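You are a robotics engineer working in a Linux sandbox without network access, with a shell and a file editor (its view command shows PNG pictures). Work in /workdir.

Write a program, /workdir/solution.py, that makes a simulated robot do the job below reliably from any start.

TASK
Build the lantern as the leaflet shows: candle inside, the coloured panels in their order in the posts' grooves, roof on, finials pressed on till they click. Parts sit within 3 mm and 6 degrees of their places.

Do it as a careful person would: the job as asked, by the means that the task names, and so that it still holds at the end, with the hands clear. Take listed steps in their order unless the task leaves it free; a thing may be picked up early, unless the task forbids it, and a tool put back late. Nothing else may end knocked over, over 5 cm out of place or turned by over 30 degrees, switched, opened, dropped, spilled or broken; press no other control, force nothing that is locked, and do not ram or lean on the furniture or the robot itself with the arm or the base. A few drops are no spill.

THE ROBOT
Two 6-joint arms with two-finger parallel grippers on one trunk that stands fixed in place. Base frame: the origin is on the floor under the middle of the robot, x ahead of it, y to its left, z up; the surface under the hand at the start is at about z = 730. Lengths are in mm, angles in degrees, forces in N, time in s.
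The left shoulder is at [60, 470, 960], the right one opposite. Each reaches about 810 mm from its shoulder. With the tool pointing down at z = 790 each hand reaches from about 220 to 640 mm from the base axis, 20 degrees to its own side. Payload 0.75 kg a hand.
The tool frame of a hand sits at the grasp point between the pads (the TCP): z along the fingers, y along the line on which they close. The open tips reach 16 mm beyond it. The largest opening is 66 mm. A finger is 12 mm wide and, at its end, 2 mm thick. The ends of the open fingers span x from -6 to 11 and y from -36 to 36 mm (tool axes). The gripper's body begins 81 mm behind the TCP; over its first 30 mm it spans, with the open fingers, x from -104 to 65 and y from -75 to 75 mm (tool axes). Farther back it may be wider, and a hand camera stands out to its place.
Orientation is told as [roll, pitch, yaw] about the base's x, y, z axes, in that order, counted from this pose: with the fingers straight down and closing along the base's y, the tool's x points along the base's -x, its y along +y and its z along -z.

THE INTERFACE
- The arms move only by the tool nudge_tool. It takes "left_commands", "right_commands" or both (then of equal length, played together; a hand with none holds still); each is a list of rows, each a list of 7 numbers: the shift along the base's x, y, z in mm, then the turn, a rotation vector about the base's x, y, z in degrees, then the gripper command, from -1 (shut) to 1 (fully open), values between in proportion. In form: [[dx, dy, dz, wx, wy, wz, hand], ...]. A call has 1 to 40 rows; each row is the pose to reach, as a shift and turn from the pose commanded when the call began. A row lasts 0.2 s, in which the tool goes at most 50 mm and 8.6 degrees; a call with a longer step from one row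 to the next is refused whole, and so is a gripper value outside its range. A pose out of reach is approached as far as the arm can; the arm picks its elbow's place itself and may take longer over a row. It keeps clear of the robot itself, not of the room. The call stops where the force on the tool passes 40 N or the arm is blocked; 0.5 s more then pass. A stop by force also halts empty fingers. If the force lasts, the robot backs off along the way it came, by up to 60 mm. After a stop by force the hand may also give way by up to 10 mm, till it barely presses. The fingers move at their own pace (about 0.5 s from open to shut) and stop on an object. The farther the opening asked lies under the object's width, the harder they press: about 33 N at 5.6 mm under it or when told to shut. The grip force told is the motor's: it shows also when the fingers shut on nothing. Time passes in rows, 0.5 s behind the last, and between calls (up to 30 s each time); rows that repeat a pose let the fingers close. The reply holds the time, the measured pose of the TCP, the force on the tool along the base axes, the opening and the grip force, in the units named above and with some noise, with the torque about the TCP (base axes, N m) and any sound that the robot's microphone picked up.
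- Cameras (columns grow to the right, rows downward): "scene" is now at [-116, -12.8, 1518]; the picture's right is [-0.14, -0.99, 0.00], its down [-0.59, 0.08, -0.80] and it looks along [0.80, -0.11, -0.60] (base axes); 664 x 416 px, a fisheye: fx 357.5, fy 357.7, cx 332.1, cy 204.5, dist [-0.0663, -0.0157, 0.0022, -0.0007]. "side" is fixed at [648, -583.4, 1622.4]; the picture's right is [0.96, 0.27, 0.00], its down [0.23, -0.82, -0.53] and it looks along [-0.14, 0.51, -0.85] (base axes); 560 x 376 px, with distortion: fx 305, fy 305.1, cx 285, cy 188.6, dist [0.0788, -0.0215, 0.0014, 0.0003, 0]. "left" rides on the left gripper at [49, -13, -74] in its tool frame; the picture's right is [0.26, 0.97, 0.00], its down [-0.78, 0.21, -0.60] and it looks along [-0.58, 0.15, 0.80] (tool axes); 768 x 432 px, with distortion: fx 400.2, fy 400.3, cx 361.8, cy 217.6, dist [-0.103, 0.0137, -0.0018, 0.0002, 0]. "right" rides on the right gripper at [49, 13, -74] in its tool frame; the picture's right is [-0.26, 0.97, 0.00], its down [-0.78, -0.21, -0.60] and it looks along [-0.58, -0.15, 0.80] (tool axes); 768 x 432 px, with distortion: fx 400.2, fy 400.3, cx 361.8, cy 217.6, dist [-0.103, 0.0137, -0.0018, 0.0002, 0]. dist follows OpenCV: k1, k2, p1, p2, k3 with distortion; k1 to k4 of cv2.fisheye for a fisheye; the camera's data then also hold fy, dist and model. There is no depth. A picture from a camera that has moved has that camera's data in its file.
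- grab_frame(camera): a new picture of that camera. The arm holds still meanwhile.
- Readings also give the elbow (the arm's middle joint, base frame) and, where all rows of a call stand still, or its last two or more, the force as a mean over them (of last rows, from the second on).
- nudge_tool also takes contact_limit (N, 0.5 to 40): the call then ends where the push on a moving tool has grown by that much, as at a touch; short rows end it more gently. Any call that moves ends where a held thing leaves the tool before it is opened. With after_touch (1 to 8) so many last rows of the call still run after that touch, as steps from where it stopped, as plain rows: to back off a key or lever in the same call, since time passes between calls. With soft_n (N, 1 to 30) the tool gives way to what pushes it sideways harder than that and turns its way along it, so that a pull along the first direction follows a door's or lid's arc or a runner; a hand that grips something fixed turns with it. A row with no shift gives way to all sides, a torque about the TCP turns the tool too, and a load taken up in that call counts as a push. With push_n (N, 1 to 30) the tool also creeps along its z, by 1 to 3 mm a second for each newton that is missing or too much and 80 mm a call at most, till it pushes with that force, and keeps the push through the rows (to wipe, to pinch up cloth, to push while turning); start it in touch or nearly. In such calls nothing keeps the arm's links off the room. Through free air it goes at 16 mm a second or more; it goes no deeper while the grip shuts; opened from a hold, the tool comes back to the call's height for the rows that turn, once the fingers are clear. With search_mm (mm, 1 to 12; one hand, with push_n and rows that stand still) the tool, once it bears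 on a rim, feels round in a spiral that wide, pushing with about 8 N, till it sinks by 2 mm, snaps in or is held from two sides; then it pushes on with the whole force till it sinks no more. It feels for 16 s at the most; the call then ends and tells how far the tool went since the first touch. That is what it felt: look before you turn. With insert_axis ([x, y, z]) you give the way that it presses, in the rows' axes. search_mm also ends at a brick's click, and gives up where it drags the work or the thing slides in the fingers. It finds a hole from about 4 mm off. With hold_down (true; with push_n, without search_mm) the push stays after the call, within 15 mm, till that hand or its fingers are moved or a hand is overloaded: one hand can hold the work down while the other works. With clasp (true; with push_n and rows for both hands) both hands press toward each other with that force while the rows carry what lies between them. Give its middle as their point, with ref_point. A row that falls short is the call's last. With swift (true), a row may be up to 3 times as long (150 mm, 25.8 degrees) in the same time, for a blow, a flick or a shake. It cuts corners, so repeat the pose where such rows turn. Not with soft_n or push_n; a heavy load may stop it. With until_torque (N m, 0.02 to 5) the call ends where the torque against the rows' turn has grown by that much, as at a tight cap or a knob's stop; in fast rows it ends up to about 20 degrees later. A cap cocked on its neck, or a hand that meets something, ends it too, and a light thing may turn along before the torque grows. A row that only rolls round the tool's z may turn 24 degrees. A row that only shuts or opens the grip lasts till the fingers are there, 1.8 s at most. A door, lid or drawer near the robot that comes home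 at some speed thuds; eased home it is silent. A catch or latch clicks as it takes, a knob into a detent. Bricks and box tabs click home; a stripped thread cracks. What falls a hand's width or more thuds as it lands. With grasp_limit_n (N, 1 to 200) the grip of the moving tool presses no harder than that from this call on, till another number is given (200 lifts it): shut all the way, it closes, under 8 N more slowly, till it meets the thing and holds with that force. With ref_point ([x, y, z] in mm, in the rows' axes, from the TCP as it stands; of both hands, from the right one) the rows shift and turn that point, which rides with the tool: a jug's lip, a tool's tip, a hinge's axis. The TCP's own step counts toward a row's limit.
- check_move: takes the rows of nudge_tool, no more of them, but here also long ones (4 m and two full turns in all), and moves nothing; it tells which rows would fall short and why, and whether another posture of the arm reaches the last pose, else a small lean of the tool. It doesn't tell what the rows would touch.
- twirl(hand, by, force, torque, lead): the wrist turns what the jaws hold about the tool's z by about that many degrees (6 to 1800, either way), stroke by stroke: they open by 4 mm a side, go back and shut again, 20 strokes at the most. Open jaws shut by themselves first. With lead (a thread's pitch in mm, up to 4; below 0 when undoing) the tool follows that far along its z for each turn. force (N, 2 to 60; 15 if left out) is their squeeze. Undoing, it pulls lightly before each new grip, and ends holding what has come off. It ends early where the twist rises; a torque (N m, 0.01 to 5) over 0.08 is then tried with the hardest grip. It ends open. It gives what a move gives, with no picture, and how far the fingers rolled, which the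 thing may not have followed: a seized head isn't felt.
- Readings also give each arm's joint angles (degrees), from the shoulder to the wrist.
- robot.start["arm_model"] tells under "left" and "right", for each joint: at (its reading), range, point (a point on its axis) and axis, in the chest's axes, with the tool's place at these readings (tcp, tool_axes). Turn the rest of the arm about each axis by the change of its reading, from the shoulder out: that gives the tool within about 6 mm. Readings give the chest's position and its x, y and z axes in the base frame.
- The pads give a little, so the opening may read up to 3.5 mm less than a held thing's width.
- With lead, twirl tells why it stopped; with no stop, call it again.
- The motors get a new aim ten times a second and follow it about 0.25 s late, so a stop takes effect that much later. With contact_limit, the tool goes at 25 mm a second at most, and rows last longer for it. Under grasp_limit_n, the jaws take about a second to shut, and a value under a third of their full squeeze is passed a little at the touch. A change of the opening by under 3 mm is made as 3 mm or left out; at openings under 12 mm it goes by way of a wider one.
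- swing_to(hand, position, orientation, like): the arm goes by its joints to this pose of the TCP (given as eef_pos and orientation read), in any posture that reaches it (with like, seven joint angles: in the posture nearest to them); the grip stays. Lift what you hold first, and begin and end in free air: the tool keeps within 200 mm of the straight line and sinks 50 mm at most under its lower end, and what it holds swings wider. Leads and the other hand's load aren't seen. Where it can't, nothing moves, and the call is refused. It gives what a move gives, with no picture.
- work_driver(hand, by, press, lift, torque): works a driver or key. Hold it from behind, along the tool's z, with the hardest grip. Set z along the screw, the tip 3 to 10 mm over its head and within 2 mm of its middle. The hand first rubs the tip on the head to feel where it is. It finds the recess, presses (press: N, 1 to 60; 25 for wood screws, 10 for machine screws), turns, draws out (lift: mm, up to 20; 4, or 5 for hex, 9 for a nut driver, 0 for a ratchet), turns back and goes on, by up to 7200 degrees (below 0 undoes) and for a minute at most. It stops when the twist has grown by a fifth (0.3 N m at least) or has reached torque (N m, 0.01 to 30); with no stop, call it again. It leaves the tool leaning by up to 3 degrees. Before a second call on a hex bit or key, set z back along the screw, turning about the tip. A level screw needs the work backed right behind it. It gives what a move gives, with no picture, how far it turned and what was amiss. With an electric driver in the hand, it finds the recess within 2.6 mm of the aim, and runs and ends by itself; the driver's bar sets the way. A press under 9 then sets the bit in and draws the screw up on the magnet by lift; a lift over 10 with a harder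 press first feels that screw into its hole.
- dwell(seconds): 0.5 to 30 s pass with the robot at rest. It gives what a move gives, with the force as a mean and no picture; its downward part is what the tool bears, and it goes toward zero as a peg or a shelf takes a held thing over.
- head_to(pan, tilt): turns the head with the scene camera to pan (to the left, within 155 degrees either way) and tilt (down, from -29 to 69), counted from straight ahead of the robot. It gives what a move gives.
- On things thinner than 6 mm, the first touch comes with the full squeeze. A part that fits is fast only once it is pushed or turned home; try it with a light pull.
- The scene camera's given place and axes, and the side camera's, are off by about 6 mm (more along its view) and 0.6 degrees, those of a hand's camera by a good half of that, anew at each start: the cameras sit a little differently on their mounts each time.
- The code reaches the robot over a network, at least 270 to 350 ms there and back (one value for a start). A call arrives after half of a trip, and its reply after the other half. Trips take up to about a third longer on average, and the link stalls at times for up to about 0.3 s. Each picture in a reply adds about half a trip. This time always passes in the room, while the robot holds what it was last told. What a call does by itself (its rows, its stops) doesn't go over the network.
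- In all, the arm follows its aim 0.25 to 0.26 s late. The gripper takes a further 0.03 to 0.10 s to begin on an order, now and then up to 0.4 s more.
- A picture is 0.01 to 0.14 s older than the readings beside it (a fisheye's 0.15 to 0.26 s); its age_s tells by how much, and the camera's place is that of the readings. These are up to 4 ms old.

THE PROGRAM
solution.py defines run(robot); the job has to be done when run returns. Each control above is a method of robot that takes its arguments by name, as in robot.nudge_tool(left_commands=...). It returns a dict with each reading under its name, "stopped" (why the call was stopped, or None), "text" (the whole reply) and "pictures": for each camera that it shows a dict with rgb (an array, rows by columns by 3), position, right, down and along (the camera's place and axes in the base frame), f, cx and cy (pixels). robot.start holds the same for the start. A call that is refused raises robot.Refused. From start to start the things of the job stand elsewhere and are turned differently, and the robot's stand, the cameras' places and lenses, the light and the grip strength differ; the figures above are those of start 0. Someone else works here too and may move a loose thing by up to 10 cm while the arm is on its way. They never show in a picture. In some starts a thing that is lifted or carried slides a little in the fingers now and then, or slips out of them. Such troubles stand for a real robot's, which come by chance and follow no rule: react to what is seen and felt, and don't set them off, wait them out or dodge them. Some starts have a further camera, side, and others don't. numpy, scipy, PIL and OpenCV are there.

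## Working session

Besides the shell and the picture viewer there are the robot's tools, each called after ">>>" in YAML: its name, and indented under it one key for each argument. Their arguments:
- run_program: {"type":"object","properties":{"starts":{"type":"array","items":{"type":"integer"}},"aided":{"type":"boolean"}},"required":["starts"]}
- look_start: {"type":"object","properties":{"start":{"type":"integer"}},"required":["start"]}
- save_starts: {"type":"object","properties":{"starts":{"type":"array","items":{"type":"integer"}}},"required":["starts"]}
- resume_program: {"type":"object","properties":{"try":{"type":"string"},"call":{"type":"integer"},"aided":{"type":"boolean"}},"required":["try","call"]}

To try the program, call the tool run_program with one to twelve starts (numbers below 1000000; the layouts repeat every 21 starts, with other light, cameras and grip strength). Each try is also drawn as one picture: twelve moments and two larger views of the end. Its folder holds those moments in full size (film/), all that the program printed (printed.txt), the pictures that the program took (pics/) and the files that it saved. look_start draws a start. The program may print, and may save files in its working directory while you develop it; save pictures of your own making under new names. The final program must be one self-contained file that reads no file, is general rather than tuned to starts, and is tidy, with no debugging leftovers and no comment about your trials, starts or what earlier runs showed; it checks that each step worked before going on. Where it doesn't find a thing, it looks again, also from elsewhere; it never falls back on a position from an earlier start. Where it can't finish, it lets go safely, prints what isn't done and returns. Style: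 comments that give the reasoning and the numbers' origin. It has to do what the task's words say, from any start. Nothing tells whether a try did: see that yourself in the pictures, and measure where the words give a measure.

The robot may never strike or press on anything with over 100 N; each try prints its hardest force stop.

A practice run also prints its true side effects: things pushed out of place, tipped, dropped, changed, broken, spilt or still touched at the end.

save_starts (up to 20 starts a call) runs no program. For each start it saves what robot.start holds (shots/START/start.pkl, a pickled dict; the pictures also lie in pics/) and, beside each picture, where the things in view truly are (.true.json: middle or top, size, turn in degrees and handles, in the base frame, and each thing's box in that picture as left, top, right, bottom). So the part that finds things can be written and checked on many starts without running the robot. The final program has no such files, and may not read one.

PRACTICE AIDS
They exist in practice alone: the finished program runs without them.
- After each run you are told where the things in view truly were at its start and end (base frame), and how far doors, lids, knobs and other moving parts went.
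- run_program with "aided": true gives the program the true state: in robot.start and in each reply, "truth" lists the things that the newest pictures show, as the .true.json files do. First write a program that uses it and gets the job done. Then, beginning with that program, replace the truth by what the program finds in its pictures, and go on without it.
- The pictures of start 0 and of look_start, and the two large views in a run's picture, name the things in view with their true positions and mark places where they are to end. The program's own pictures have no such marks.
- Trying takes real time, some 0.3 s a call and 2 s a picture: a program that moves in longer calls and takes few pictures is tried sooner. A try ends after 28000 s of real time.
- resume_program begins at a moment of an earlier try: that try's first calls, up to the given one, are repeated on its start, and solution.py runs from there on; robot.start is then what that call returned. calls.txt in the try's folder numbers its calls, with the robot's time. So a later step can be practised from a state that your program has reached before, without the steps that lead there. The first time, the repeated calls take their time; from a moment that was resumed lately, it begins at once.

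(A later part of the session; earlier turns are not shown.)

```bash
cd /workdir && cat src/p1_geometry.py src/p2_shapes.py
```

```text
import functools
import itertools

import cv2
import numpy as np
from scipy.linalg import block_diag
from scipy.optimize import linear_sum_assignment
from scipy.spatial import ConvexHull
from scipy.spatial.transform import Rotation


class Trouble(Exception):
    """A step did not work; the text says what was noticed."""


class Missing(Trouble):
    def __init__(self, part):
        super().__init__(f"the {part.name} is not where it was")
        self.part = part


class Dropped(Missing):
    """The fingers do not hold the part."""


# ---------------------------------------------------------------------------
# Poses: 4 x 4 matrices in mm. Six-vectors hold a shift and a rotation vector.
# ---------------------------------------------------------------------------

DEG = np.pi / 180
norm = np.linalg.norm


def pose(R=None, p=(0, 0, 0)):
    T = np.eye(4)
    T[:3, 3] = p
    if R is not None:
        T[:3, :3] = R
    return T


def shift(x=0, y=0, z=0):
    return pose(None, (x, y, z))


def turn(x=0, y=0, z=0):
    return pose(cv2.Rodrigues(np.array([x, y, z], float) * DEG)[0])


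def inv(T):
    return pose(T[:3, :3].T, -T[:3, 3] @ T[:3, :3])


def apply(T, points):
    return np.asarray(points, float) @ T[:3, :3].T + T[:3, 3]


def rotvec(R):
    w = np.array([R[2, 1] - R[1, 2], R[0, 2] - R[2, 0], R[1, 0] - R[0, 1]]) / 2
    sin, cos = norm(w), (np.trace(R) - 1) / 2
    if cos < -0.9:
        return Rotation.from_matrix(R).as_rotvec(degrees=True)
    return w * np.arctan2(sin, cos) / max(sin, 1e-12) / DEG


def twist(x):
    T = turn(*x[3:6])
    T[:3, 3] = x[:3]
    return T


def untwist(T):
    return np.concatenate([T[:3, 3], rotvec(T[:3, :3])])


def moved(T, d):
    """T shifted along, and turned in place about, the robot's axes."""
    return pose(turn(*d[3:6])[:3, :3] @ T[:3, :3], T[:3, 3] + d[:3])


def offset(A, B):
    """The d for which moved(A, d) is B."""
    return np.concatenate([B[:3, 3] - A[:3, 3], rotvec(B[:3, :3] @ A[:3, :3].T)])


def covariance(sigmas, about=np.eye(4)):
    """Of a frame that may shift along and turn about the axes of a pose in it."""
    R = about[:3, :3]
    A = np.block([[R, np.cross(about[:3, 3], R.T).T * DEG], [0 * R, R]]) * sigmas
    return A @ A.T


def unit(v):
    return np.asarray(v, float) / (norm(v) + 1e-12)


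def heading(v):
    return np.arctan2(v[1], v[0]) / DEG


def tilt(T):
    return np.arccos(np.clip(T[2, 2], -1, 1)) / DEG


DOWN = np.diag([-1.0, 1, -1, 1])


def hand_pose(p, yaw, lean=0):
    """Fingers down at p, turned by yaw, their tips leaning away from the hand's camera."""
    return shift(*p) @ turn(z=yaw) @ turn(y=-lean) @ DOWN


# ---------------------------------------------------------------------------
# Kinematics. The lengths and ranges are those of robot.start["arm_model"].
# ---------------------------------------------------------------------------

UPPER_ARM, FOREARM, HAND = np.array([59.55, 0, 300]), 300, 200
REACH = 596   # shoulder to wrist; 606 stretched, where small moves cost large joint turns
# Some degrees inside the joints' ranges, and off the straight wrist's singularity. The upper arm
# leans back by 26 degrees at most: nothing is known of the room behind and beside the shoulders.
JOINT_LOW, JOINT_HIGH = np.array([-165, -26, 10, -130, 12, -165]), np.array([165, 66, 170, 130, 120, 165])


def shoulder(sign):
    return np.array([60, 470 * sign, 960.0])


def wrist(T):
    return T[:3, 3] - HAND * T[:3, 2]


def forward(q, sign):
    """The tool's pose at joint angles q, and the joints' places and axes."""
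    R, p, places, axes = np.eye(3), shoulder(sign), [], []
    links = (0, 0, 0), UPPER_ARM, (0, 0, FOREARM), (0, 0, 0), (0, 0, HAND), (0, 0, 0)
    for angle, rolls, link in zip(q, (1, 0, 0, 1, 0, 1), links):
        axis = np.array([0, 0, -sign] if rolls else [0, 1, 0], float)
        places.append(p)
        axes.append(R @ axis)
        R = R @ cv2.Rodrigues(axis * angle * DEG)[0]
        p = p + R @ link
    return pose(R, p), np.array(places), np.array(axes)


def jacobian(q, sign, point=None):
    """Shift of a point that rides with the tool, and the tool's turn, per degree of each joint."""
    T, places, axes = forward(q, sign)
    return np.vstack([np.cross(axes, (T[:3, 3] if point is None else point) - places).T * DEG, axes.T])


def levers(q, sign):
    """How hard the hand's weight bears on each joint; about 1 for the shoulder of an arm held far out."""
    return jacobian(q, sign)[2] / 10


def inverse(T, sign):
    """Joint angles for a tool pose, elbow up; beyond reach, those of the stretched arm."""
    w = wrist(T) - shoulder(sign)
    upper, crank = norm(UPPER_ARM), np.arctan2(UPPER_ARM[0], UPPER_ARM[2])
    bend = np.arccos(np.clip((w @ w - upper ** 2 - FOREARM ** 2) / (2 * upper * FOREARM), -1, 1))
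    lift = np.arctan2(norm(w[:2]), w[2]) - np.arctan2(FOREARM * np.sin(bend), upper + FOREARM * np.cos(bend))
    M = (turn(z=heading(w)) @ turn(y=(lift + bend) / DEG))[:3, :3].T @ T[:3, :3]
    return np.array([-sign * heading(w), (lift - crank) / DEG, (bend + crank) / DEG,
                     -sign * heading(M[:, 2]), tilt(M), -sign * heading((-M[2, 0], M[2, 1]))])


def reachable(T, sign, spare=0):
    q = inverse(T, sign)
    return norm(wrist(T) - shoulder(sign)) < REACH - spare and np.all((JOINT_LOW < q) & (q < JOINT_HIGH))


# ---------------------------------------------------------------------------
# Shapes. Sizes come from fitting these models to close pictures of the parts.
# ---------------------------------------------------------------------------

WOOD, BRASS, WHITE, RED, GREEN, BLUE, PLAIN = range(7)


def between(a, b, step):
    """Evenly spaced values or points from a to b, half a step off both ends."""
    a, b = np.asarray(a, float), np.asarray(b, float)
    n = max(1, round(norm(b - a) / step))
    return a + np.multiply.outer((np.arange(n) + 0.5) / n, b - a)


def circle(n):
    a = np.arange(n) * 2 * np.pi / n
    return np.c_[np.cos(a), np.sin(a), np.zeros(n)]


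def square(half, x=0, y=0):
    return [(x - half, y - half), (x + half, y - half), (x + half, y + half), (x - half, y + half)]


class Shape:
    """Edges to fit, and painted convex lumps that hide and collide, with points on their skin.

    step is the points' spacing; paint is the one by which the thing is best told in a picture."""

    def __init__(self, step, paint=WOOD):
        self.step, self.paint = step, paint
        self.edges, self.cones, self.bends, self.solids, self.lumps = [], [], [], [], []
        self.skin, self.corners = np.zeros((0, 3)), np.zeros((0, 3))

    def line(self, a, b):
        points = between(a, b, self.step)
        self.edges.append((points, np.tile(unit(np.subtract(b, a)), (len(points), 1))))
        return self

    def loop(self, outline, z):
        for a, b in zip(outline, outline[1:] + outline[:1]):
            self.line((*a, z), (*b, z))
        return self

    def prism(self, outline, z0, z1):
        for corner in outline:
            self.line((*corner, z0), (*corner, z1))
        return self.loop(outline, z0).loop(outline, z1)

    def ring(self, r, z, x=0, y=0):
        for arc in np.split(circle(4 * max(3, round(1.5 * r / self.step))), 4):
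            self.edges.append((r * arc + (x, y, z), np.cross((0, 0, 1), arc)))
        return self

    def solid(self, corners, paint):
        self.solids.append(np.unique(ConvexHull(corners).equations.round(5), axis=0))
        self.lumps.append((corners, paint))
        self.corners = np.vstack([self.corners, corners])
        return self

    def coat(self, points):
        self.skin = np.vstack([self.skin, points])

    def box(self, xs, ys, zs, paint):
        spans = xs, ys, zs
        for k in range(3):
            rows = [span if j == k else between(*span, 4 * self.step) for j, span in enumerate(spans)]
            self.coat(list(itertools.product(*rows)))
        return self.solid(list(itertools.product(*spans)), paint)

    def lathe(self, profile, paint, rings=()):
        """A body of revolution from (radius, height) pairs; those numbered in rings are sharp."""
        for (r0, z0), (r1, z1) in zip(profile, profile[1:]):
            for r, z in between((r0, z0), (r1, z1), 2.5 * self.step):
                self.coat(r * circle(max(4, round(2.5 * r / self.step))) + (0, 0, z))
            if z1 != z0:
                self.cones.append((r0, z0, r1, z1))
                self.solid(np.vstack([r0 * circle(20) + (0, 0, z0), r1 * circle(20) + (0, 0, z1)]), paint)
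        for k, (r, z) in enumerate(profile):
            if k in rings:
                self.ring(r, z)
            elif 0 < k < len(profile) - 1:
                self.bends.append((r, z, circle(max(12, round(6 * r / self.step))), np.diff(profile[k - 1:k + 2], axis=0)))
        return self

    def outline(self, eye):
        """Points on the edges and on the round bodies' contours as seen from eye,
        with their directions and the number of the edge that each belongs to."""
        edges = list(self.edges)
        for r0, z0, r1, z1 in self.cones:
            cos = (r0 + (r1 - r0) * (eye[2] - z0) / (z1 - z0)) / (norm(eye[:2]) + 1e-9)
            for side in (1, -1) if abs(cos) < 1 else ():
                a = heading(eye) * DEG + side * np.arccos(cos)
                ends = [np.array([r * np.cos(a), r * np.sin(a), z]) for r, z in ((r0, z0), (r1, z1))]
                points = between(*ends, self.step)
                edges.append((points, np.tile(unit(ends[1] - ends[0]), (len(points), 1))))
        for r, z, round_, slopes in self.bends:
            # The contour runs along a bend where one of its two sides faces the eye and the other doesn't.
            below, above = (dz * (round_ @ eye - r) - dr * (eye[2] - z) for dr, dz in slopes)
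            edges += [(r * arc + (0, 0, z), np.cross((0, 0, 1), arc)) for arc in np.array_split(round_[below * above < 0], 2)]
        points, directions = zip(*edges)
        return np.vstack(points), np.vstack(directions), np.repeat(np.arange(len(edges)), [len(p) for p in points])

    def hides(self, eye, points):
        """Whether the line from each point to the eye passes through a solid."""
        out, points = np.zeros(len(points), bool), points.T.copy()
        for planes in self.solids:
            at_eye = planes[:, :3] @ eye[:, None] + planes[:, 3:]
            if at_eye.max() < 0:
                continue   # the camera's own housing
            at_point = planes[:, :3] @ points + planes[:, 3:]
            fall = at_point - at_eye
            # The solids are shrunk a little, so that they don't hide their own edges.
            t = (at_point + 0.15) / np.where(fall == 0, -1e-9, fall)
            out |= np.where(fall > 0, t, 0).max(0, initial=0) < np.where(fall > 0, 1, t).min(0, initial=1)
        return out

    def distance(self, points, far=60):
        """How far the nearest of the points lies outside the solids (a lower bound, far at most)."""
        near = points[((points > self.corners.min(0) - far) & (points < self.corners.max(0) + far)).all(1)]
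        return min((s[:, :3] @ near.T + s[:, 3:]).max(0).min(initial=far) for s in self.solids)

    def add(self, other, T):
        """Take in the lumps of another shape at T, and every second point of its sharp edges."""
        self.edges += [(apply(T, points[::2]), directions[::2] @ T[:3, :3].T) for points, directions in other.edges]
        for corners, paint in other.lumps:
            self.solid(apply(T, corners), paint)

    def middle(self):
        return (self.corners.min(0) + self.corners.max(0)) / 2

    def cloud(self):
        return np.vstack([self.skin, self.corners[::2]] + [points[::3] for points, _ in self.edges])


BASE_TOP = 22         # the base's upper face above its underside
PITCH = 50            # sockets, pins and the roof's holes lie this far from the middle, both ways
HOLDER_TOP = 30.7
TENON = 13            # a post's tenon; the post's frame sits at its shoulder
POST_TOP = 114.2      # the shoulder to the face that bears the roof
PIN_TOP = 133.6
PANEL_HALF, PANEL_TOP = 45, 113
ROOF_PLATE = 8


def base_shape():
    shape = Shape(3).prism(square(73.8), 0.9, 7.9).prism(square(66.85), 7.9, BASE_TOP).ring(14, BASE_TOP)
    shape.box((-73.8, 73.8), (-73.8, 73.8), (0.9, 7.9), WOOD).box((-66.85, 66.85), (-66.85, 66.85), (7.9, BASE_TOP), WOOD)
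    shape.step = 2
    for x, y in square(PITCH):
        shape.loop(square(5.6, x, y), BASE_TOP)
    return shape


def holder_shape():
    shape = Shape(2, BRASS).lathe([(11.7, 0), (13, 4), (13, 17.6)], BRASS, [0])
    return shape.lathe([(24, 17.6), (24, HOLDER_TOP), (0, HOLDER_TOP)], BRASS, [0, 1]).ring(21.3, HOLDER_TOP)


def candle_shape():
    """Only its top shows white; its side takes on the colour of what it stands on."""
    shape = Shape(2, WHITE).lathe([(19, 0), (19, 18), (6, 18)], PLAIN, [0, 1])
    shape.solid(np.vstack([18 * circle(20) + (0, 0, z) for z in (17, 18)]), WHITE)
    return shape.lathe([(2.4, 18), (4.5, 24.4), (0.7, 36)], BRASS)


def post_shape():
    """Its two grooves face +x and +y."""
    g, d = 3, 4
    shape = Shape(2.5).prism([(-9, -9), (9, -9), (9, -g), (d, -g), (d, g), (9, g), (9, 9),
                              (g, 9), (g, d), (-g, d), (-g, 9), (-9, 9)], 0, POST_TOP)
    for xs, ys in ((-9, d), (-9, d)), ((-9, 9), (-9, -g)), ((-9, -g), (-9, 9)), ((g, 9), (g, 9)):
        shape.box(xs, ys, (0, POST_TOP), WOOD)
    shape.step = 1.5
    shape.prism(square(4.9), -TENON, 0).box((-4.9, 4.9), (-4.9, 4.9), (-TENON, 0), WOOD)
    shape.step = 1
    return shape.lathe([(3, POST_TOP), (3, PIN_TOP - 4), (1.4, PIN_TOP)], BRASS, [0, 2])


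def panel_shape(paint):
    """Its width runs along x."""
    w, frame = PANEL_HALF, 11
    shape = Shape(2.5, paint).prism([(-w, -2), (w, -2), (w, 2), (-w, 2)], 0, PANEL_TOP)
    for xs, zs, colour in (((-w, frame - w), (0, PANEL_TOP), WOOD), ((w - frame, w), (0, PANEL_TOP), WOOD),
                           ((-w, w), (PANEL_TOP - frame, PANEL_TOP), WOOD), ((-w, w), (0, frame), WOOD),
                           ((frame - w, w - frame), (frame, PANEL_TOP - frame), paint)):
        shape.box(xs, (-2, 2), zs, colour)
    for y in -2, 2:
        pane = [(frame - w, y, frame), (w - frame, y, frame), (w - frame, y, PANEL_TOP - frame), (frame - w, y, PANEL_TOP - frame)]
        for a, b in zip(pane, pane[1:] + pane[:1]):
            shape.line(a, b)
    return shape


def roof_shape():
    shape = Shape(3, BRASS).prism(square(69), 0, ROOF_PLATE).box((-69, 69), (-69, 69), (0, ROOF_PLATE), WOOD)
    shape.lathe([(33.7, ROOF_PLATE), (36.7, 17), (27.5, 31), (18, 40), (7.2, 45), (7.2, 48)], BRASS, [0])
    shape.step = 1.5
    for x, y in square(PITCH):
        shape.ring(4, ROOF_PLATE, x, y).ring(4, 0, x, y)
    return shape.lathe([(11, 48), (11, 59.5), (0, 59.5)], BRASS, [0, 1])


def finial_shape():
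    return Shape(1.3, BRASS).lathe([(7.8, 0), (7.8, 10), (9, 16), (7, 20.3), (2.3, 25.4), (1, 31)], BRASS, [0])


def finger_edges(opening):
    """The edges of both fingers that their own camera sees, in the tool's frame."""
    shape = Shape(1.2)
    for s in 1, -1:
        y = s * (opening / 2 + 0.4)
        shape.line((7.5, y, 17), (-2.5, y, 17)).line((-2.5, y, 17), (-14.7, y + s * 3.25, -19))
        shape.line((7.5, y + s * 2.5, 17), (12.2, y + s * 11.3, -5))
    return shape


@functools.cache
def hand_shape(opening):
    """Fingers, gripper and wrist in the tool's frame, traced from the other hand's pictures."""
    shape = Shape(3)
    # Each finger's wedge, knuckle and root, as cross-sections: x, y outward from the pad, z.
    pieces = ([((-3.5, 8.5), (-0.2, 3.8), 18), ((-30, 23), (5, 31), -50)],
              [((12, 21), (6, 36), -36), ((8, 31), (7, 42), -44), ((8, 31), (7, 42), -58)],
              [((-30, 24), (5, 42), -50), ((-24, 24), (5, 42), -81)])
    for s, sections in itertools.product((1, -1), pieces):
        corners = [(x, s * (opening / 2 + y), z) for xs, ys, z in sections for x in xs for y in ys]
        shape.solid(corners, PLAIN).coat(corners)
    shape.box((-32, 32), (-75, 75), (-128, -81), PLAIN).box((-42, 42), (-42, 42), (-225, -128), PLAIN)
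    return shape.box((-107, -32), (-24, 24), (-145, -92), PLAIN).box((34, 66), (-26, 26), (-100, -62), PLAIN)
```

```bash
cd /workdir && cat src/p6_skills.py
```

```text
# ---------------------------------------------------------------------------
# Taking a part and setting it in
# ---------------------------------------------------------------------------

PADS = shift(2, 0, 10)   # the fingers' faces part toward their roots, so they grip 7 mm from their ends
STANDOFF = 45            # a grasp begins, and a release ends, this far back along the fingers
CREEP = np.array([0.5, 0.1, 0.5, 0.3, 0.5, 0.1])   # how far a part slides along the pads or turns on them between looks
NUDGED = 1, 1, 0, 0, 0, 0.7   # how far the base may slide and turn at a touch
ROUND, SQUARE, FLAT = range(0, 360, 15), range(0, 360, 90), (0, 180)


class Kind:
    """How a kind of part is handled.

    width: between the pads. spots: where the pads may lie, the best first. yaws: the hand's turns there.
    feet: the points that go in first. entry: how high above its seat they meet their guides.
    slack: their play there, to each side. clear: how high the part must be to pass everything."""

    def __init__(self, width, spots, yaws, feet=((0, 0, 0),), entry=0, slack=0, clear=0, opening=None):
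        self.width, self.spots, self.yaws, self.feet = width, spots, yaws, np.array(feet, float)
        self.entry, self.slack, self.clear = entry, slack, max(entry, clear)
        self.opening = opening or min(width + 22, OPEN)


# The base is pinched between its middle hole and one side.
BASE = Kind(53, [(0, y, 20) for y in (-40.4, 40.4)] + [(x, 0, 20) for x in (-40.4, 40.4)], SQUARE)
HOLDER = Kind(48, [(0, 0, 26)], ROUND, entry=14.2, slack=1.5)
CANDLE = Kind(38, [(0, 0, 17)], ROUND, entry=7.4, slack=1.2)   # 2.3 mm in the holder, which may be 1 mm off
POST = Kind(18, [(0, 0, z) for z in (80, 95, 65, 50)], SQUARE, [(0, 0, -TENON)], TENON, 0.7)
PANEL = Kind(4, [(0, 0, 97), (0, 0, 105)], FLAT, [(-PANEL_HALF, 0, 0), (PANEL_HALF, 0, 0)], POST_TOP, 1, PIN_TOP)
ROOF = Kind(22, [(0, 0, 54.5)], ROUND, [(x, y, 0) for x, y in square(PITCH)], PIN_TOP - POST_TOP, 2.5)
FINIAL = Kind(17, [(0, 0, 13)], ROUND, entry=PIN_TOP - POST_TOP - ROOF_PLATE, slack=1.6)
# A finial slides in the grip before it clicks, so it is pressed by both fingertips astride its point.
ASTRIDE = Kind(9, [(0, 0, 33)], ROUND, opening=9)


class Seat:
    """Where a part of this name belongs.

    ideal is its pose on the base; turns about its own axis leave it the same. The parts in the seats
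    below guide it. They have play: place() follows their feet, mouth() their upper ends."""

    def __init__(self, name, base, ideal, turns, below=(), place=None, mouth=None):
        self.name, self.base, self.ideal, self.turns, self.below = name, base, ideal, turns, below
        self.place = place or (lambda: base.world() @ ideal)
        self.mouth, self.part = mouth or self.place, None

    def guides(self):
        return [self.base] + [seat.part for seat in self.below]

    def survey(self, rig, views):
        """Measure the guides. The base slides at 4 N, so it may have been pushed a centimetre or two."""
        seen = [rig.seek(views, self.base, (8, 8, 0.3, 0, 0, 4))]
        seen += [rig.seek(views, guide, 1.5 * PUSHED) for guide in self.guides()[1:]]
        if seen[0] is False and not any(seen):
            raise Missing(self.base)

    def spin(self, part):
        T = inv(self.place()) @ part.world()
        return min(self.turns, key=lambda spin: norm(untwist(turn(z=-spin) @ T)[3:]))

    def error(self, part):
        """How far the part's middle is beside and above its place, and by what angle the part is off."""
        middle = part.shape.middle()
        T = inv(self.place() @ turn(z=self.spin(part))) @ part.world()
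        off = apply(T, middle) - middle
        return norm(off[:2]), off[2], tilt(T) if self.turns == ROUND else norm(untwist(T)[3:])

    def holds(self, part):
        """The task allows 3 mm and 6 degrees. Only the candle's seat has so much play: another part
        that is all the way down, and not wholly beside its guides, is held closer than a picture tells."""
        aside, above, angle = self.error(part)
        return aside < (2.5 if part.kind is CANDLE else 4.5) and abs(above) < 2.7 and angle < 5.5

    def fill(self, part):
        part.put(self.base, self.ideal @ turn(z=self.spin(part)), SEATED)
        self.part = part


def strain(T, sign):
    """How awkward a pose is: near the end of reach, with the wrist nearly straight or much twisted."""
    q = inverse(T, sign)
    return (max(0, norm(wrist(T) - shoulder(sign)) - 560) / 30 + max(0, 35 - q[4]) / 15
            + (q[3] / 90) ** 2 + (q[5] / 150) ** 2)


def crowding(room, T):
    """A cost for lack of room round the hand at T and on its way there."""
    left = min(room.left(T @ shift(z=-back), floor=TABLE) for back in (0, STANDOFF / 2, STANDOFF))
    return np.inf if left < 1.5 else max(0, 15 - left) / 10


def plan_grasp(rig, part, kind, place, turns):
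    """The cost, the arm, the hand's pose on the part and the part's turn at place that suit both ends best."""
    source, options = part.world(), []
    leans = range(0, 61, 5) if tilt(source) < 20 else range(-70, 71, 10)
    for (rank, spot), yaw, lean in itertools.product(enumerate(kind.spots), kind.yaws, leans):
        grasp = hand_pose(spot, yaw, lean) @ inv(PADS)
        take = source @ grasp
        # The pads must close level, and toward the part's axis.
        if abs(take[2, 1]) < 0.2 and abs(grasp[:2, 1] @ (-spot[1], spot[0])) < 1:
            options += [(abs(lean) / 25 + rank / 8 + strain(take, arm.sign), arm, grasp) for arm in rig.arms
                        if reachable(take, arm.sign) and reachable(shift(z=20) @ take, arm.sign)]
    rooms = {arm: Room(rig, arm, kind.opening, [part], hands=False) for arm in rig.arms}
    best = np.inf, None, None, None
    for cost, arm, grasp in sorted(options, key=lambda o: o[0]):
        if cost > best[0]:
            break
        puts = [(cost + strain(shift(z=kind.clear) @ put, arm.sign), spin, put)
                for spin in turns for put in [place @ turn(z=spin) @ grasp]]
        tight = functools.cache(lambda: crowding(rooms[arm], source @ grasp))
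        for total, spin, put in sorted(puts, key=lambda p: p[0]):
            if (total < best[0] and all(reachable(shift(z=up) @ put, arm.sign) for up in (0, kind.clear + 15))
                    and total + tight() < best[0]):
                best = min(best, (total + tight() + crowding(rooms[arm], put), arm, grasp, spin), key=lambda b: b[0])
    return best


def reach(rig, arm, part, grasp, opening):
    """Bring the hand to grasp on the part, with a last look on the way."""
    rig.travel(arm, part.world() @ grasp @ shift(z=-STANDOFF), opening)
    part.doubt((1.5, 1.5, 0.3, 0.3, 0.3, 0.5))
    if rig.seek([rig.picture(arm)], part, (3, 3, 2, 1, 1, 2)) is False:
        raise Missing(part)
    for back, within in (STANDOFF - 10, 2), (12, 1.5), (0, 0.9):
        goal = part.world() @ grasp @ shift(z=-back)
        arm.follow(goal, 8)
        arm.settle(goal, within)
        if offset(arm.world(), goal)[2] < -5:   # the fingers have landed on something
            draw_back(arm)
            raise Missing(part)


def draw_back(arm):
    arm.follow(arm.world() @ shift(z=-STANDOFF), 6, touching=True)


def grip(rig, arm, part, grasp):
    reach(rig, arm, part, grasp, part.kind.opening)
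    local = inv(arm.world()) @ part.world()
    arm.open(0)
    # The pads turn the part's faces onto theirs and centre it.
    local = PADS @ turn(*np.cross((local @ grasp)[:3, 1], (0, 1, 0)) / DEG) @ inv(PADS) @ local
    local = shift(y=-(local @ grasp @ PADS)[1, 3]) @ local
    part.put(arm, local, (1.5, 0.5, 1.5, 1, 1.5, 0.5), inv(local) @ PADS)
    check_grip(arm, part)


def check_grip(arm, part):
    # The pads give, so the opening reads up to 3.5 mm under the width.
    if not max(part.kind.width - 3.7, 1) < arm.opening < part.kind.width + 4:
        raise Dropped(part)


def let_go(arm, part, parent=None, fall=0):
    """Open the fingers and draw them back; the part is then expected so much lower."""
    arm.follow(arm.world(), touching=True)   # takes the load off, so that the hand doesn't jump
    rest = shift(z=-fall) @ part.world()
    part.put(parent, inv(parent.world()) @ rest if parent else rest, (1, 1, 1.5 + fall / 3, 1.5, 1.5, 1.5))
    arm.open(part.kind.opening - 4)
    draw_back(arm)


def press(rig, finial):
    """Push a finial down till it is heard to click, or the robot stops at its 40 N."""
    _, arm, grasp, _ = plan_grasp(rig, finial, ASTRIDE, finial.world(), [0])
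    if not arm:
        raise Trouble("no hand can press the finial")
    rig.rest(rig.other(arm))
    clicks = rig.clicks
    reach(rig, arm, finial, grasp, ASTRIDE.opening)
    spot = (finial.world() @ grasp @ PADS)[:3, 3]
    for _ in range(25):
        off = spot - (arm.world() @ PADS)[:3, 3]
        if rig.clicks > clicks or off[2] > 12 or norm(off[:2]) > 5:
            break   # done, or the fingers are not on it
        # The arm gives about a millimetre for each newton, and not straight up. The loose posts would
        # lean with it, so the fingers are steered back over the pin at each step.
        if not arm.send([shift(*0.6 * off[:2], -4) @ arm.command()]):
            break
    arm.follow(arm.world(), touching=True)
    arm.open(FINIAL.width + 10)   # the point may have wedged the fingers apart, so that they grip the bulb
    draw_back(arm)


class Fitting:
    """One hand sets the part that it holds into its seat, while the other one watches."""

    def __init__(self, rig, arm, part, seat, spin):
        self.rig, self.arm, self.part, self.seat, self.spin = rig, arm, part, seat, spin
        self.kind, self.observer = part.kind, rig.other(arm)
        self.target, self.source, self.taken = seat.mouth, part.world(), part.local()
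        # A turn is worth mending when it takes up half of the feet's play.
        self.angle = min(1.2, 0.45 * self.kind.slack / (norm(self.kind.feet[0, :2]) + 1) / DEG)

    def held(self):
        return self.part.parent is self.arm

    def askew(self):
        """Whether the part has turned far in the fingers, and stands well enough by itself to be taken anew."""
        return self.kind not in (POST, PANEL) and tilt(inv(self.taken) @ self.part.local()) > 15

    def goal(self, up=0):
        return shift(z=up) @ self.target() @ turn(z=self.spin)

    def tool(self, up):
        return self.goal(up) @ inv(self.part.local())

    def feet(self):
        """How far each foot is from its place in the seat."""
        return apply(self.part.world(), self.kind.feet) - apply(self.goal(), self.kind.feet)

    def height(self):
        return self.feet()[:, 2].max()

    def aside(self):
        return norm(self.feet()[:, :2], axis=1).max()

    def watch(self, marks, across=None):
        """Bring the free hand, on its own side, to where it sees these points, if may be across this heading."""
        sign = self.observer.sign

        def liking(yaw):
            wish = abs(yaw + 50 * sign) / 60 if across is None else 3 * abs(np.cos((yaw - across) * DEG))
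            return wish + max(0, abs(yaw + 85 * sign) - 55) / 5

        self.rig.face(self.observer, marks, 230, 25, liking, [self.part, self.seat.base])

    def watch_mouth(self, across=None):
        self.watch(np.vstack([apply(self.goal(self.kind.entry + up), self.kind.feet + aside)
                              for up in (3, 15) for aside in 6 * circle(4)]), across)

    def watch_pane(self):
        """Edge on, or behind its neighbour, a panel shows too little to be steered or judged."""
        self.watch(apply(self.goal(), [(x, 0, z) for x in (-30, 0, 30) for z in (10, 50, 90)]), heading(self.goal()[:3, 0]))

    def disturb(self, pushing):
        """Allow for a touch: the part slides in the fingers, the base on the table, the guides in their seats."""
        self.part.doubt(2.8 * CREEP, inv(self.part.local()) @ PADS)
        self.seat.base.doubt(NUDGED)
        for guide in self.seat.guides()[1:]:
            guide.jostle()
            if not pushing:
                guide.right_itself()

    def look(self):
        """Measure the part against its guides."""
        rig, part, pads = self.rig, self.part, inv(self.part.local()) @ PADS
        check_grip(self.arm, part)
        part.doubt(CREEP, pads)
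        # A hand sees its own panel only edge on.
        views = [rig.picture(arm) for arm in (self.observer, self.arm)[:1 if self.kind is PANEL else 2]]
        self.seat.survey(rig, views)
        if not any(rig.seek(views, part, k * np.array((5, 0.5, 5, 2, 6, 1)), pads) for k in (1, 2)):
            raise Trouble(f"the {part.name} is not seen in the fingers")

    def steer(self, down, line=None):
        """One step onto the upright line through the seat, or another pose, and down. Tells how far down it got."""
        error, before = offset(self.part.world(), self.goal() if line is None else line), self.height()
        error[2] = -down
        self.arm.correct(error, (self.arm.read @ self.part.local())[:3, 3], self.angle)
        went = before - self.height()
        if went > 0.7 * down > 0:
            self.arm.hang()
        return went

    def aim(self, up):
        """Steer till the feet are over their places, at this height."""
        for _ in range(12):
            above = self.height() - up
            if self.aside() < 0.55 * self.kind.slack and above < 1:
                break
            self.steer(np.clip(above, -1, max(1.5, above / 2)))

    def lift(self):
        """Straight up, out of the rack or the lantern, in steps, since the arm strays on a long move."""
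        check_grip(self.arm, self.part)
        start = self.part.world()
        rise = self.source[2, 3] + 32 - start[2, 3]
        if self.aside() < 60:
            rise = self.kind.clear + 10 - self.feet()[:, 2].min()
        for _ in range(20):
            if rise > 3:
                rise += self.steer(-min(rise, 12), start)
        check_grip(self.arm, self.part)

    def put_back(self):
        """Return the part to where it stood."""
        tool = self.source @ inv(self.part.local())
        self.rig.travel(self.arm, shift(z=30) @ tool)
        for up in 15, 2:
            self.arm.follow(shift(z=up) @ tool, 4)
            self.arm.settle(shift(z=up) @ tool)
        let_go(self.arm, self.part)

    def hover(self):
        """Come to 4 mm above everything, always from above, so that the joints' friction is known."""
        up = self.kind.clear
        self.arm.follow(self.tool(up + 10), 5)
        self.arm.settle(self.goal(up + 10), 1.5, tip=self.part.local())
        self.arm.follow(self.tool(up + 4), 3)
        self.look()

    def rub(self):
        """Spirals on the rim, each centred anew, since the soft wrist lets the tenon drift."""
        for radius in 2, 3, 3, 4:
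            if self.height() < self.kind.entry - 2.5:
                break
            centre = shift(*-self.feet()[0, :2], -0.5) @ self.arm.command()
            self.arm.send([shift(*radius * (1 - k / 20) * circle(8)[k % 8]) @ centre for k in range(21)])

    def peck(self, level):
        """Aim, go down till the feet are past this height or the hand leans on them with a few newtons, and tell which."""
        self.aim(level + 2.5)
        unspent = 0
        while unspent < 4 and self.height() > level - 4:
            unspent += 3 - min(self.steer(3), 3)
        if self.kind is POST:
            self.rub()
        if level == self.kind.entry:
            self.disturb(pushing=True)
        self.look()
        return self.height() < level - 2 and self.aside() < 4

    def enter(self):
        """Get the feet into their guides; those of a panel have to pass between the pins first."""
        kind, self.target = self.kind, self.seat.mouth
        self.rig.travel(self.arm, self.tool(kind.clear + 20))
        self.watch_mouth()
        for attempt in range(6):
            # The pictures may err the same way each time, so later attempts are aimed round what they tell.
            wide = shift(*1.3 * (attempt > 1) * circle(4)[attempt % 4])
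            self.target = lambda: wide @ self.seat.mouth()
            self.disturb(pushing=False)
            self.look()
            self.hover()
            # A picture tells little along its line of sight; one across it mends that.
            self.watch_mouth(across=heading(self.observer.world()[:3, 0]))
            self.look()
            if all(self.peck(level) for level in sorted({kind.clear, kind.entry}, reverse=True)):
                return
            if self.askew():
                break
            self.lift()
        raise Trouble(f"the {self.part.name} did not go in")

    def slide(self, level):
        """Down the seat's own line to this height; following a post that gives way would push it over."""
        self.target, looked, unspent = self.seat.place, self.height(), 0
        for _ in range(50):
            if self.height() <= level or unspent >= 10:
                break
            stride = np.clip(self.height() / 3, 3, 9)
            stalled = self.steer(stride) < 0.35 * stride
            # A joint's friction also swallows a step now and then, but reads under 2 N upward.
            unspent = stalled * (unspent + stride * (1 if self.arm.force[2] > 2 else 0.5))
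            if stalled or looked - self.height() > 25:
                self.disturb(pushing=True)
                self.look()
                looked = self.height()
        if self.height() > max(level, self.kind.entry / 2):
            raise Trouble(f"the {self.part.name} sticks")

    def lower(self):
        """Take the part down and let it go. That is done too if it sticks more than half way in:
        pulling would take its guides along, while unloaded it slides home or can be taken anew."""
        if self.kind is PANEL:
            self.slide(self.kind.entry - 25)
            self.watch_pane()
            self.look()
            self.slide(9)   # it slides the rest by itself; a push near the posts' feet would tilt them far
        else:
            self.slide(4)
            if self.kind in (HOLDER, CANDLE):   # these have play, and are to stand in the middle
                self.look()
                self.aim(1.5)
            elif self.height() <= 4:
                self.steer(self.height() + 2)
        let_go(self.arm, self.part, self.seat.base, max(self.height(), 0))
        self.seat.base.doubt(NUDGED)
        for guide in self.seat.guides()[1:]:
            guide.right_itself()

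    def sits(self, arm):
        """Whether this hand's camera shows the part in its seat; None if it doesn't show the part."""
        views = [self.rig.picture(arm)]
        self.seat.survey(self.rig, views)
        if not self.rig.seek(views, self.part, np.full(6, 3)):
            return None
        # A picture tells little along its line of sight, but nothing sinks below its seat.
        if -6 < (above := self.seat.error(self.part)[1]) < 0:
            _, J, spread = self.rig.belief.relative(self.seat.base, self.part)
            self.rig.belief.update(J, spread, -above * spread[2] / (spread[2, 2] + 0.3), np.diag([0, 0, 1 / 0.3, 0, 0, 0]))
        return self.seat.holds(self.part)

    def check(self):
        """Whether the part sits right, with a second look from close by before that is denied."""
        if self.sits(self.observer):
            return True
        self.rig.rest(self.observer)
        # The first look may have been mistaken, so the seat is kept within the doubt.
        self.part.doubt(2 + np.abs(untwist(inv(self.part.world()) @ self.goal())) / 2)
        self.rig.face(self.arm, self.part.at(*self.part.shape.middle()), 220, 15,
                      lambda yaw: abs(yaw + 45 * self.arm.sign) / 30, [self.part])
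        if (sits := self.sits(self.arm)) is None:
            raise Missing(self.part)
        return sits
```

```bash
cd /workdir && cat src/p8_job.py; cat x2.py; cat x0.py
```

```text
# ---------------------------------------------------------------------------
# The job
# ---------------------------------------------------------------------------

SITE = 315, -12   # here both hands reach all of the lantern from above, well clear of the deck


def lantern(base):
    """The seats in the leaflet's order. The base's -x side, toward the robot, is the front."""
    def level(p):
        return pose(base.world()[:3, :3], p)

    def post(x, y):
        # Its grooves face the two neighbouring posts.
        return Seat("post", base, shift(x, y, BASE_TOP) @ turn(z=heading((x, y)) + 135), [0])

    def panel(colour, a, b):
        def between_grooves(A, B, z=0):
            p, q = apply(A, (0, 4, z)), apply(B, (4, 0, z))
            return shift(*(p + q) / 2 - (0, 0, z)) @ turn(z=heading(q - p))
        return Seat(colour + " panel", base, between_grooves(a.ideal, b.ideal), FLAT, [a, b],
                    lambda: between_grooves(a.part.world(), b.part.world()),
                    lambda: between_grooves(a.part.world(), b.part.world(), POST_TOP))

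    def finial(seat):
        up = POST_TOP + ROOF_PLATE + 1
        return Seat("finial", base, seat.ideal @ shift(z=up), ROUND, [roof, seat], lambda: level(seat.part.at(z=up)))

    holder = Seat("holder", base, shift(z=BASE_TOP - HOLDER.entry), ROUND)
    candle = Seat("candle", base, holder.ideal @ shift(z=HOLDER_TOP - CANDLE.entry), ROUND, [holder])
    front_right, back_right, back_left, front_left = posts = [post(x, y) for x, y in square(PITCH)]
    # The leaflet reads "red in front, yellow right, green behind, blue left".
    panels = [panel("blue", front_left, back_left), panel("green", back_left, back_right),
              panel("yellow", back_right, front_right), panel("red", front_right, front_left)]
    roof = Seat("roof", base, shift(z=BASE_TOP + POST_TOP), SQUARE, posts,
                mouth=lambda: level(np.mean([s.part.at(z=PIN_TOP) for s in posts], 0) - (0, 0, ROOF.entry)))
    return [holder, candle, *posts, *panels, roof, *map(finial, posts)]


class Job:
    def __init__(self, robot):
        self.rig = rig = Rig(robot)
        kit = [("base", BASE, base_shape()), ("roof", ROOF, roof_shape()), ("holder", HOLDER, holder_shape()),
               ("candle", CANDLE, candle_shape())]
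        kit += [(colour + " panel", PANEL, panel_shape(paint))
                for colour, paint in (("red", RED), ("green", GREEN), ("blue", BLUE), ("yellow", BRASS))]
        kit += 4 * [("post", POST, post_shape())] + 4 * [("finial", FINIAL, finial_shape())]
        rig.parts = [Part(rig.belief, *item) for item in kit]
        self.base = rig.parts[0]
        self.seats = lantern(self.base)
        self.at_site = False
        self.fitting = None   # the part that is being set in
        self.latest = None    # the one set in last

    def loose(self):
        return [p for p in self.rig.parts[1:] if all(seat.part is not p for seat in self.seats)]

    def next_step(self):
        finials = [seat.part for seat in self.seats if seat.part and seat.part.kind is FINIAL]
        empty = [seat for seat in self.seats if not seat.part]
        if not self.at_site:
            return self.fetch_base
        if self.rig.clicks < len(finials):
            return functools.partial(self.press_home, finials)
        if self.fitting:
            return self.set_in
        if empty:   # like parts may go in any order
            return functools.partial(self.take, [seat for seat in empty if seat.name == empty[0].name])
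        return None

    def build(self):
        """Work till all is done, till one step has failed too often, or till four times the usual moves are spent."""
        failures, trouble = 0, None
        while (step := self.next_step()) and failures < 8 and self.rig.calls < 3500:
            try:
                if trouble:
                    self.recover(trouble)
                    step = self.next_step()
                trouble, done = None, self.progress()
                step()
                failures *= self.progress() <= done
            except (Trouble, self.rig.robot.Refused) as new:
                print("Trouble:", new)
                failures, trouble = failures + 1, new

    def progress(self):
        return self.at_site + sum(bool(seat.part) for seat in self.seats) + self.rig.clicks

    def locate(self, parts):
        """Make sure that the places of these parts are known, and of all others if they can be found."""
        if any(part.lost for part in parts):
            find(self.rig, sorted(self.rig.parts, key=lambda part: part not in parts))
        for part in parts:
            if part.lost:
                raise Trouble(f"the {part.name} is nowhere to be seen")

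    def inspect(self, arm, part, yaw, distance=200, lean=15):
        """Look at a part and its neighbours from close by."""
        rig = self.rig
        rig.face(arm, part.at(*part.shape.middle()), distance, lean, lambda y: abs(y - yaw) / 30, [part])
        view = rig.picture(arm)
        if not rig.seek([view], part, (5, 5, 3, 1, 1, 4)):
            raise Missing(part)
        for other in self.loose():
            if other is not part and other.known() and not other.guessed and norm(other.at() - part.at()) < 100:
                rig.see(view, other)

    def fetch_base(self):
        """Slide the base to the site, unless it is there. Two looks with each hand also calibrate the arms."""
        rig, base = self.rig, self.base
        self.locate([base])
        goal = shift(*SITE, base.at()[2])
        if norm(offset(base.world(), goal) * (1, 1, 0, 0, 0, 3)) < 30:
            for arm in rig.right, rig.left:
                self.inspect(arm, base, -30 * arm.sign, 240, 10)
                self.inspect(arm, base, -80 * arm.sign, 200, 20)
                rig.rest(arm)
            self.at_site = True
            return
        _, arm, grasp, _ = plan_grasp(rig, base, BASE, goal, [0])
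        if not arm:
            raise Trouble("no hand reaches the base")
        self.inspect(arm, base, -15 * arm.sign, 260, 10)
        self.inspect(arm, base, -45 * arm.sign, 210, 10)
        start = base.world()
        grip(rig, arm, base, grasp)
        corner = shift(x=SITE[0] - start[0, 3]) @ start   # out from between the trays first
        for T in tween(start, corner, 50) + tween(corner, goal, 50):
            arm.follow(T @ inv(base.local()), 10)
            check_grip(arm, base)
        let_go(arm, base)
        base.put(None, shift(*base.at()[:2], goal[2, 3]) @ turn(z=heading(base.world()[:3, 0])), (4, 4, 0.5, 0.2, 0.2, 3))

    def plan(self, parts, seats):
        """The easiest move of those that leave the other like parts a good way into the other seats."""
        plans = [[plan_grasp(self.rig, p, p.kind, s.place(), s.turns) for s in seats] for p in parts]
        costs = np.array([[min(plan[0], 20) for plan in row] for row in plans])
        i, j = min(zip(*linear_sum_assignment(costs)), key=lambda ij: costs[ij])
        part, seat, (_, arm, grasp, spin) = parts[i], seats[j], plans[i][j]
        if not arm and part.kind is POST:   # set it in turned wrongly; from there it can be taken anew
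            _, arm, grasp, spin = plan_grasp(self.rig, part, POST, seat.place(), SQUARE)
        if not arm:
            raise Trouble(f"no hand can bring the {part.name} to its place")
        return part, seat, arm, grasp, spin

    def take(self, seats):
        rig = self.rig
        parts = [part for part in self.loose() if part.name == seats[0].name]
        self.locate([self.base] + parts)
        for part in parts:
            if part.fallen:
                examine(rig, part)
            if part.guessed:
                read_grooves(rig, part)
        part, seat, arm, grasp, spin = self.plan(parts, seats)
        yaw = heading(-(part.world() @ grasp)[:3, 0])
        rig.rest(rig.other(arm))
        part.doubt((2, 2, 0, 0, 0, 0))   # taking a neighbour may have shifted the tray
        self.inspect(arm, part, yaw - 60 * np.sign(yaw) * (part.kind is PANEL))
        grip(rig, arm, part, grasp)
        self.fitting = Fitting(rig, arm, part, seat, spin)
        self.fitting.lift()

    def set_in(self):
        fitting = self.fitting
        self.locate([self.base])
        if fitting.held():
            fitting.enter()
            fitting.lower()
        sits, self.fitting = fitting.check(), None
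        if not sits:
            raise Trouble(f"the {fitting.part.name} does not sit right")
        fitting.seat.fill(fitting.part)
        self.latest = fitting.part
        self.rig.rest(fitting.arm, fitting.observer)

    def press_home(self, finials):
        """Press the latest finial; if no click comes, it was home already and another one has let go."""
        for finial in sorted(finials, key=lambda p: p is not self.latest):
            press(self.rig, finial)
            if self.rig.clicks >= len(finials):
                return
        raise Trouble("a finial did not click")

    def empty_hands(self):
        for arm in self.rig.arms:
            for part in self.rig.borne(arm):
                let_go(arm, part)

    def recover(self, trouble):
        """Get clear of the parts, and forget what has turned out wrong."""
        missing, fitting = getattr(trouble, "part", None), self.fitting
        if not fitting or fitting.part is missing:
            self.fitting = None
            self.empty_hands()
        elif fitting.held():
            fitting.lift()
            if fitting.askew():
                fitting.put_back()
                self.fitting = None
        if isinstance(trouble, Dropped) and missing is not self.base:
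            # It is first sought where it stood or in its seat, whichever it was nearer to.
            rests = [fitting.source, fitting.goal()] if fitting else [missing.world()]
            missing.put(None, min(rests, key=lambda T: norm(T[:2, 3] - missing.at()[:2])), np.full(6, 3))
            missing.fallen = True
        elif missing:
            missing.put(None, missing.world(), np.zeros(6))
            missing.lost = True
            missing.fallen |= missing.searches > 1 and missing is not self.base   # sought as standing, it was mistaken
            for seat in self.seats:
                if seat.part is missing:
                    seat.part = None
            if missing is self.base and not self.fitting and not self.rig.borne(missing):
                self.at_site = False

    def finish(self):
        """Leave nothing in the hands and the hands clear, and tell what is not done."""
        release = self.fitting.put_back if self.fitting and self.fitting.held() else self.empty_hands
        for step in [release] + [functools.partial(self.rig.rest, arm) for arm in self.rig.arms]:
            try:
                step()
            except (Trouble, self.rig.robot.Refused) as trouble:
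                print("Trouble:", trouble)
        undone = [f"a {seat.name} is not in place" for seat in self.seats if not seat.part]
        undone += ["not all finials have clicked"] * (self.rig.clicks < 4)
        print("Not done: " + "; ".join(undone) if undone else "The lantern is built.")


def run(robot):
    job = Job(robot)
    job.build()
    job.finish()
_enter=Fitting.enter; DROPPED=set()
def enter2(self):
    part,arm,rig=self.part,self.arm,self.rig
    if part not in DROPPED and len([p for p in DROPPED if p.kind is part.kind])<2 and part.kind in WHICH:
        DROPPED.add(part); dice=np.random.default_rng(int(abs(rig.robot.start['left_eef_pos'][0])*10)+len(DROPPED))
        T=raised(arm.world(),arm.world()[2,3]+dice.uniform(0,70),arm.sign)
        try: rig.travel(arm,T)
        except Trouble: pass
        log('  DROP',part.name,part.at().round(),'tilt %.0f'%tilt(part.world()))
        arm.open(part.kind.width+10); arm.open(0); check_grip(arm,part)
    _enter(self)
Fitting.enter=enter2
_examine=examine
def examine(rig,part):
    try: _examine(rig,part)
    finally: log('  EXAMINED',part.name,part.at(*part.shape.middle()).round(),'tilt %.0f'%tilt(part.world()),[(t['centre'],t['tilt'],t['yaw']) for t in DEV['truth'] if t['name'].endswith(part.name) and t['tilt']>10])
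_init=Job.__init__; WHICH=[]
def init2(self,robot):
    _init(self,robot); k=int(abs(robot.start['right_eef_pos'][0])*10)%2
    WHICH.extend([CANDLE,FINIAL] if k else [PANEL,ROOF])
Job.__init__=init2
DEV['limit']=1700
```

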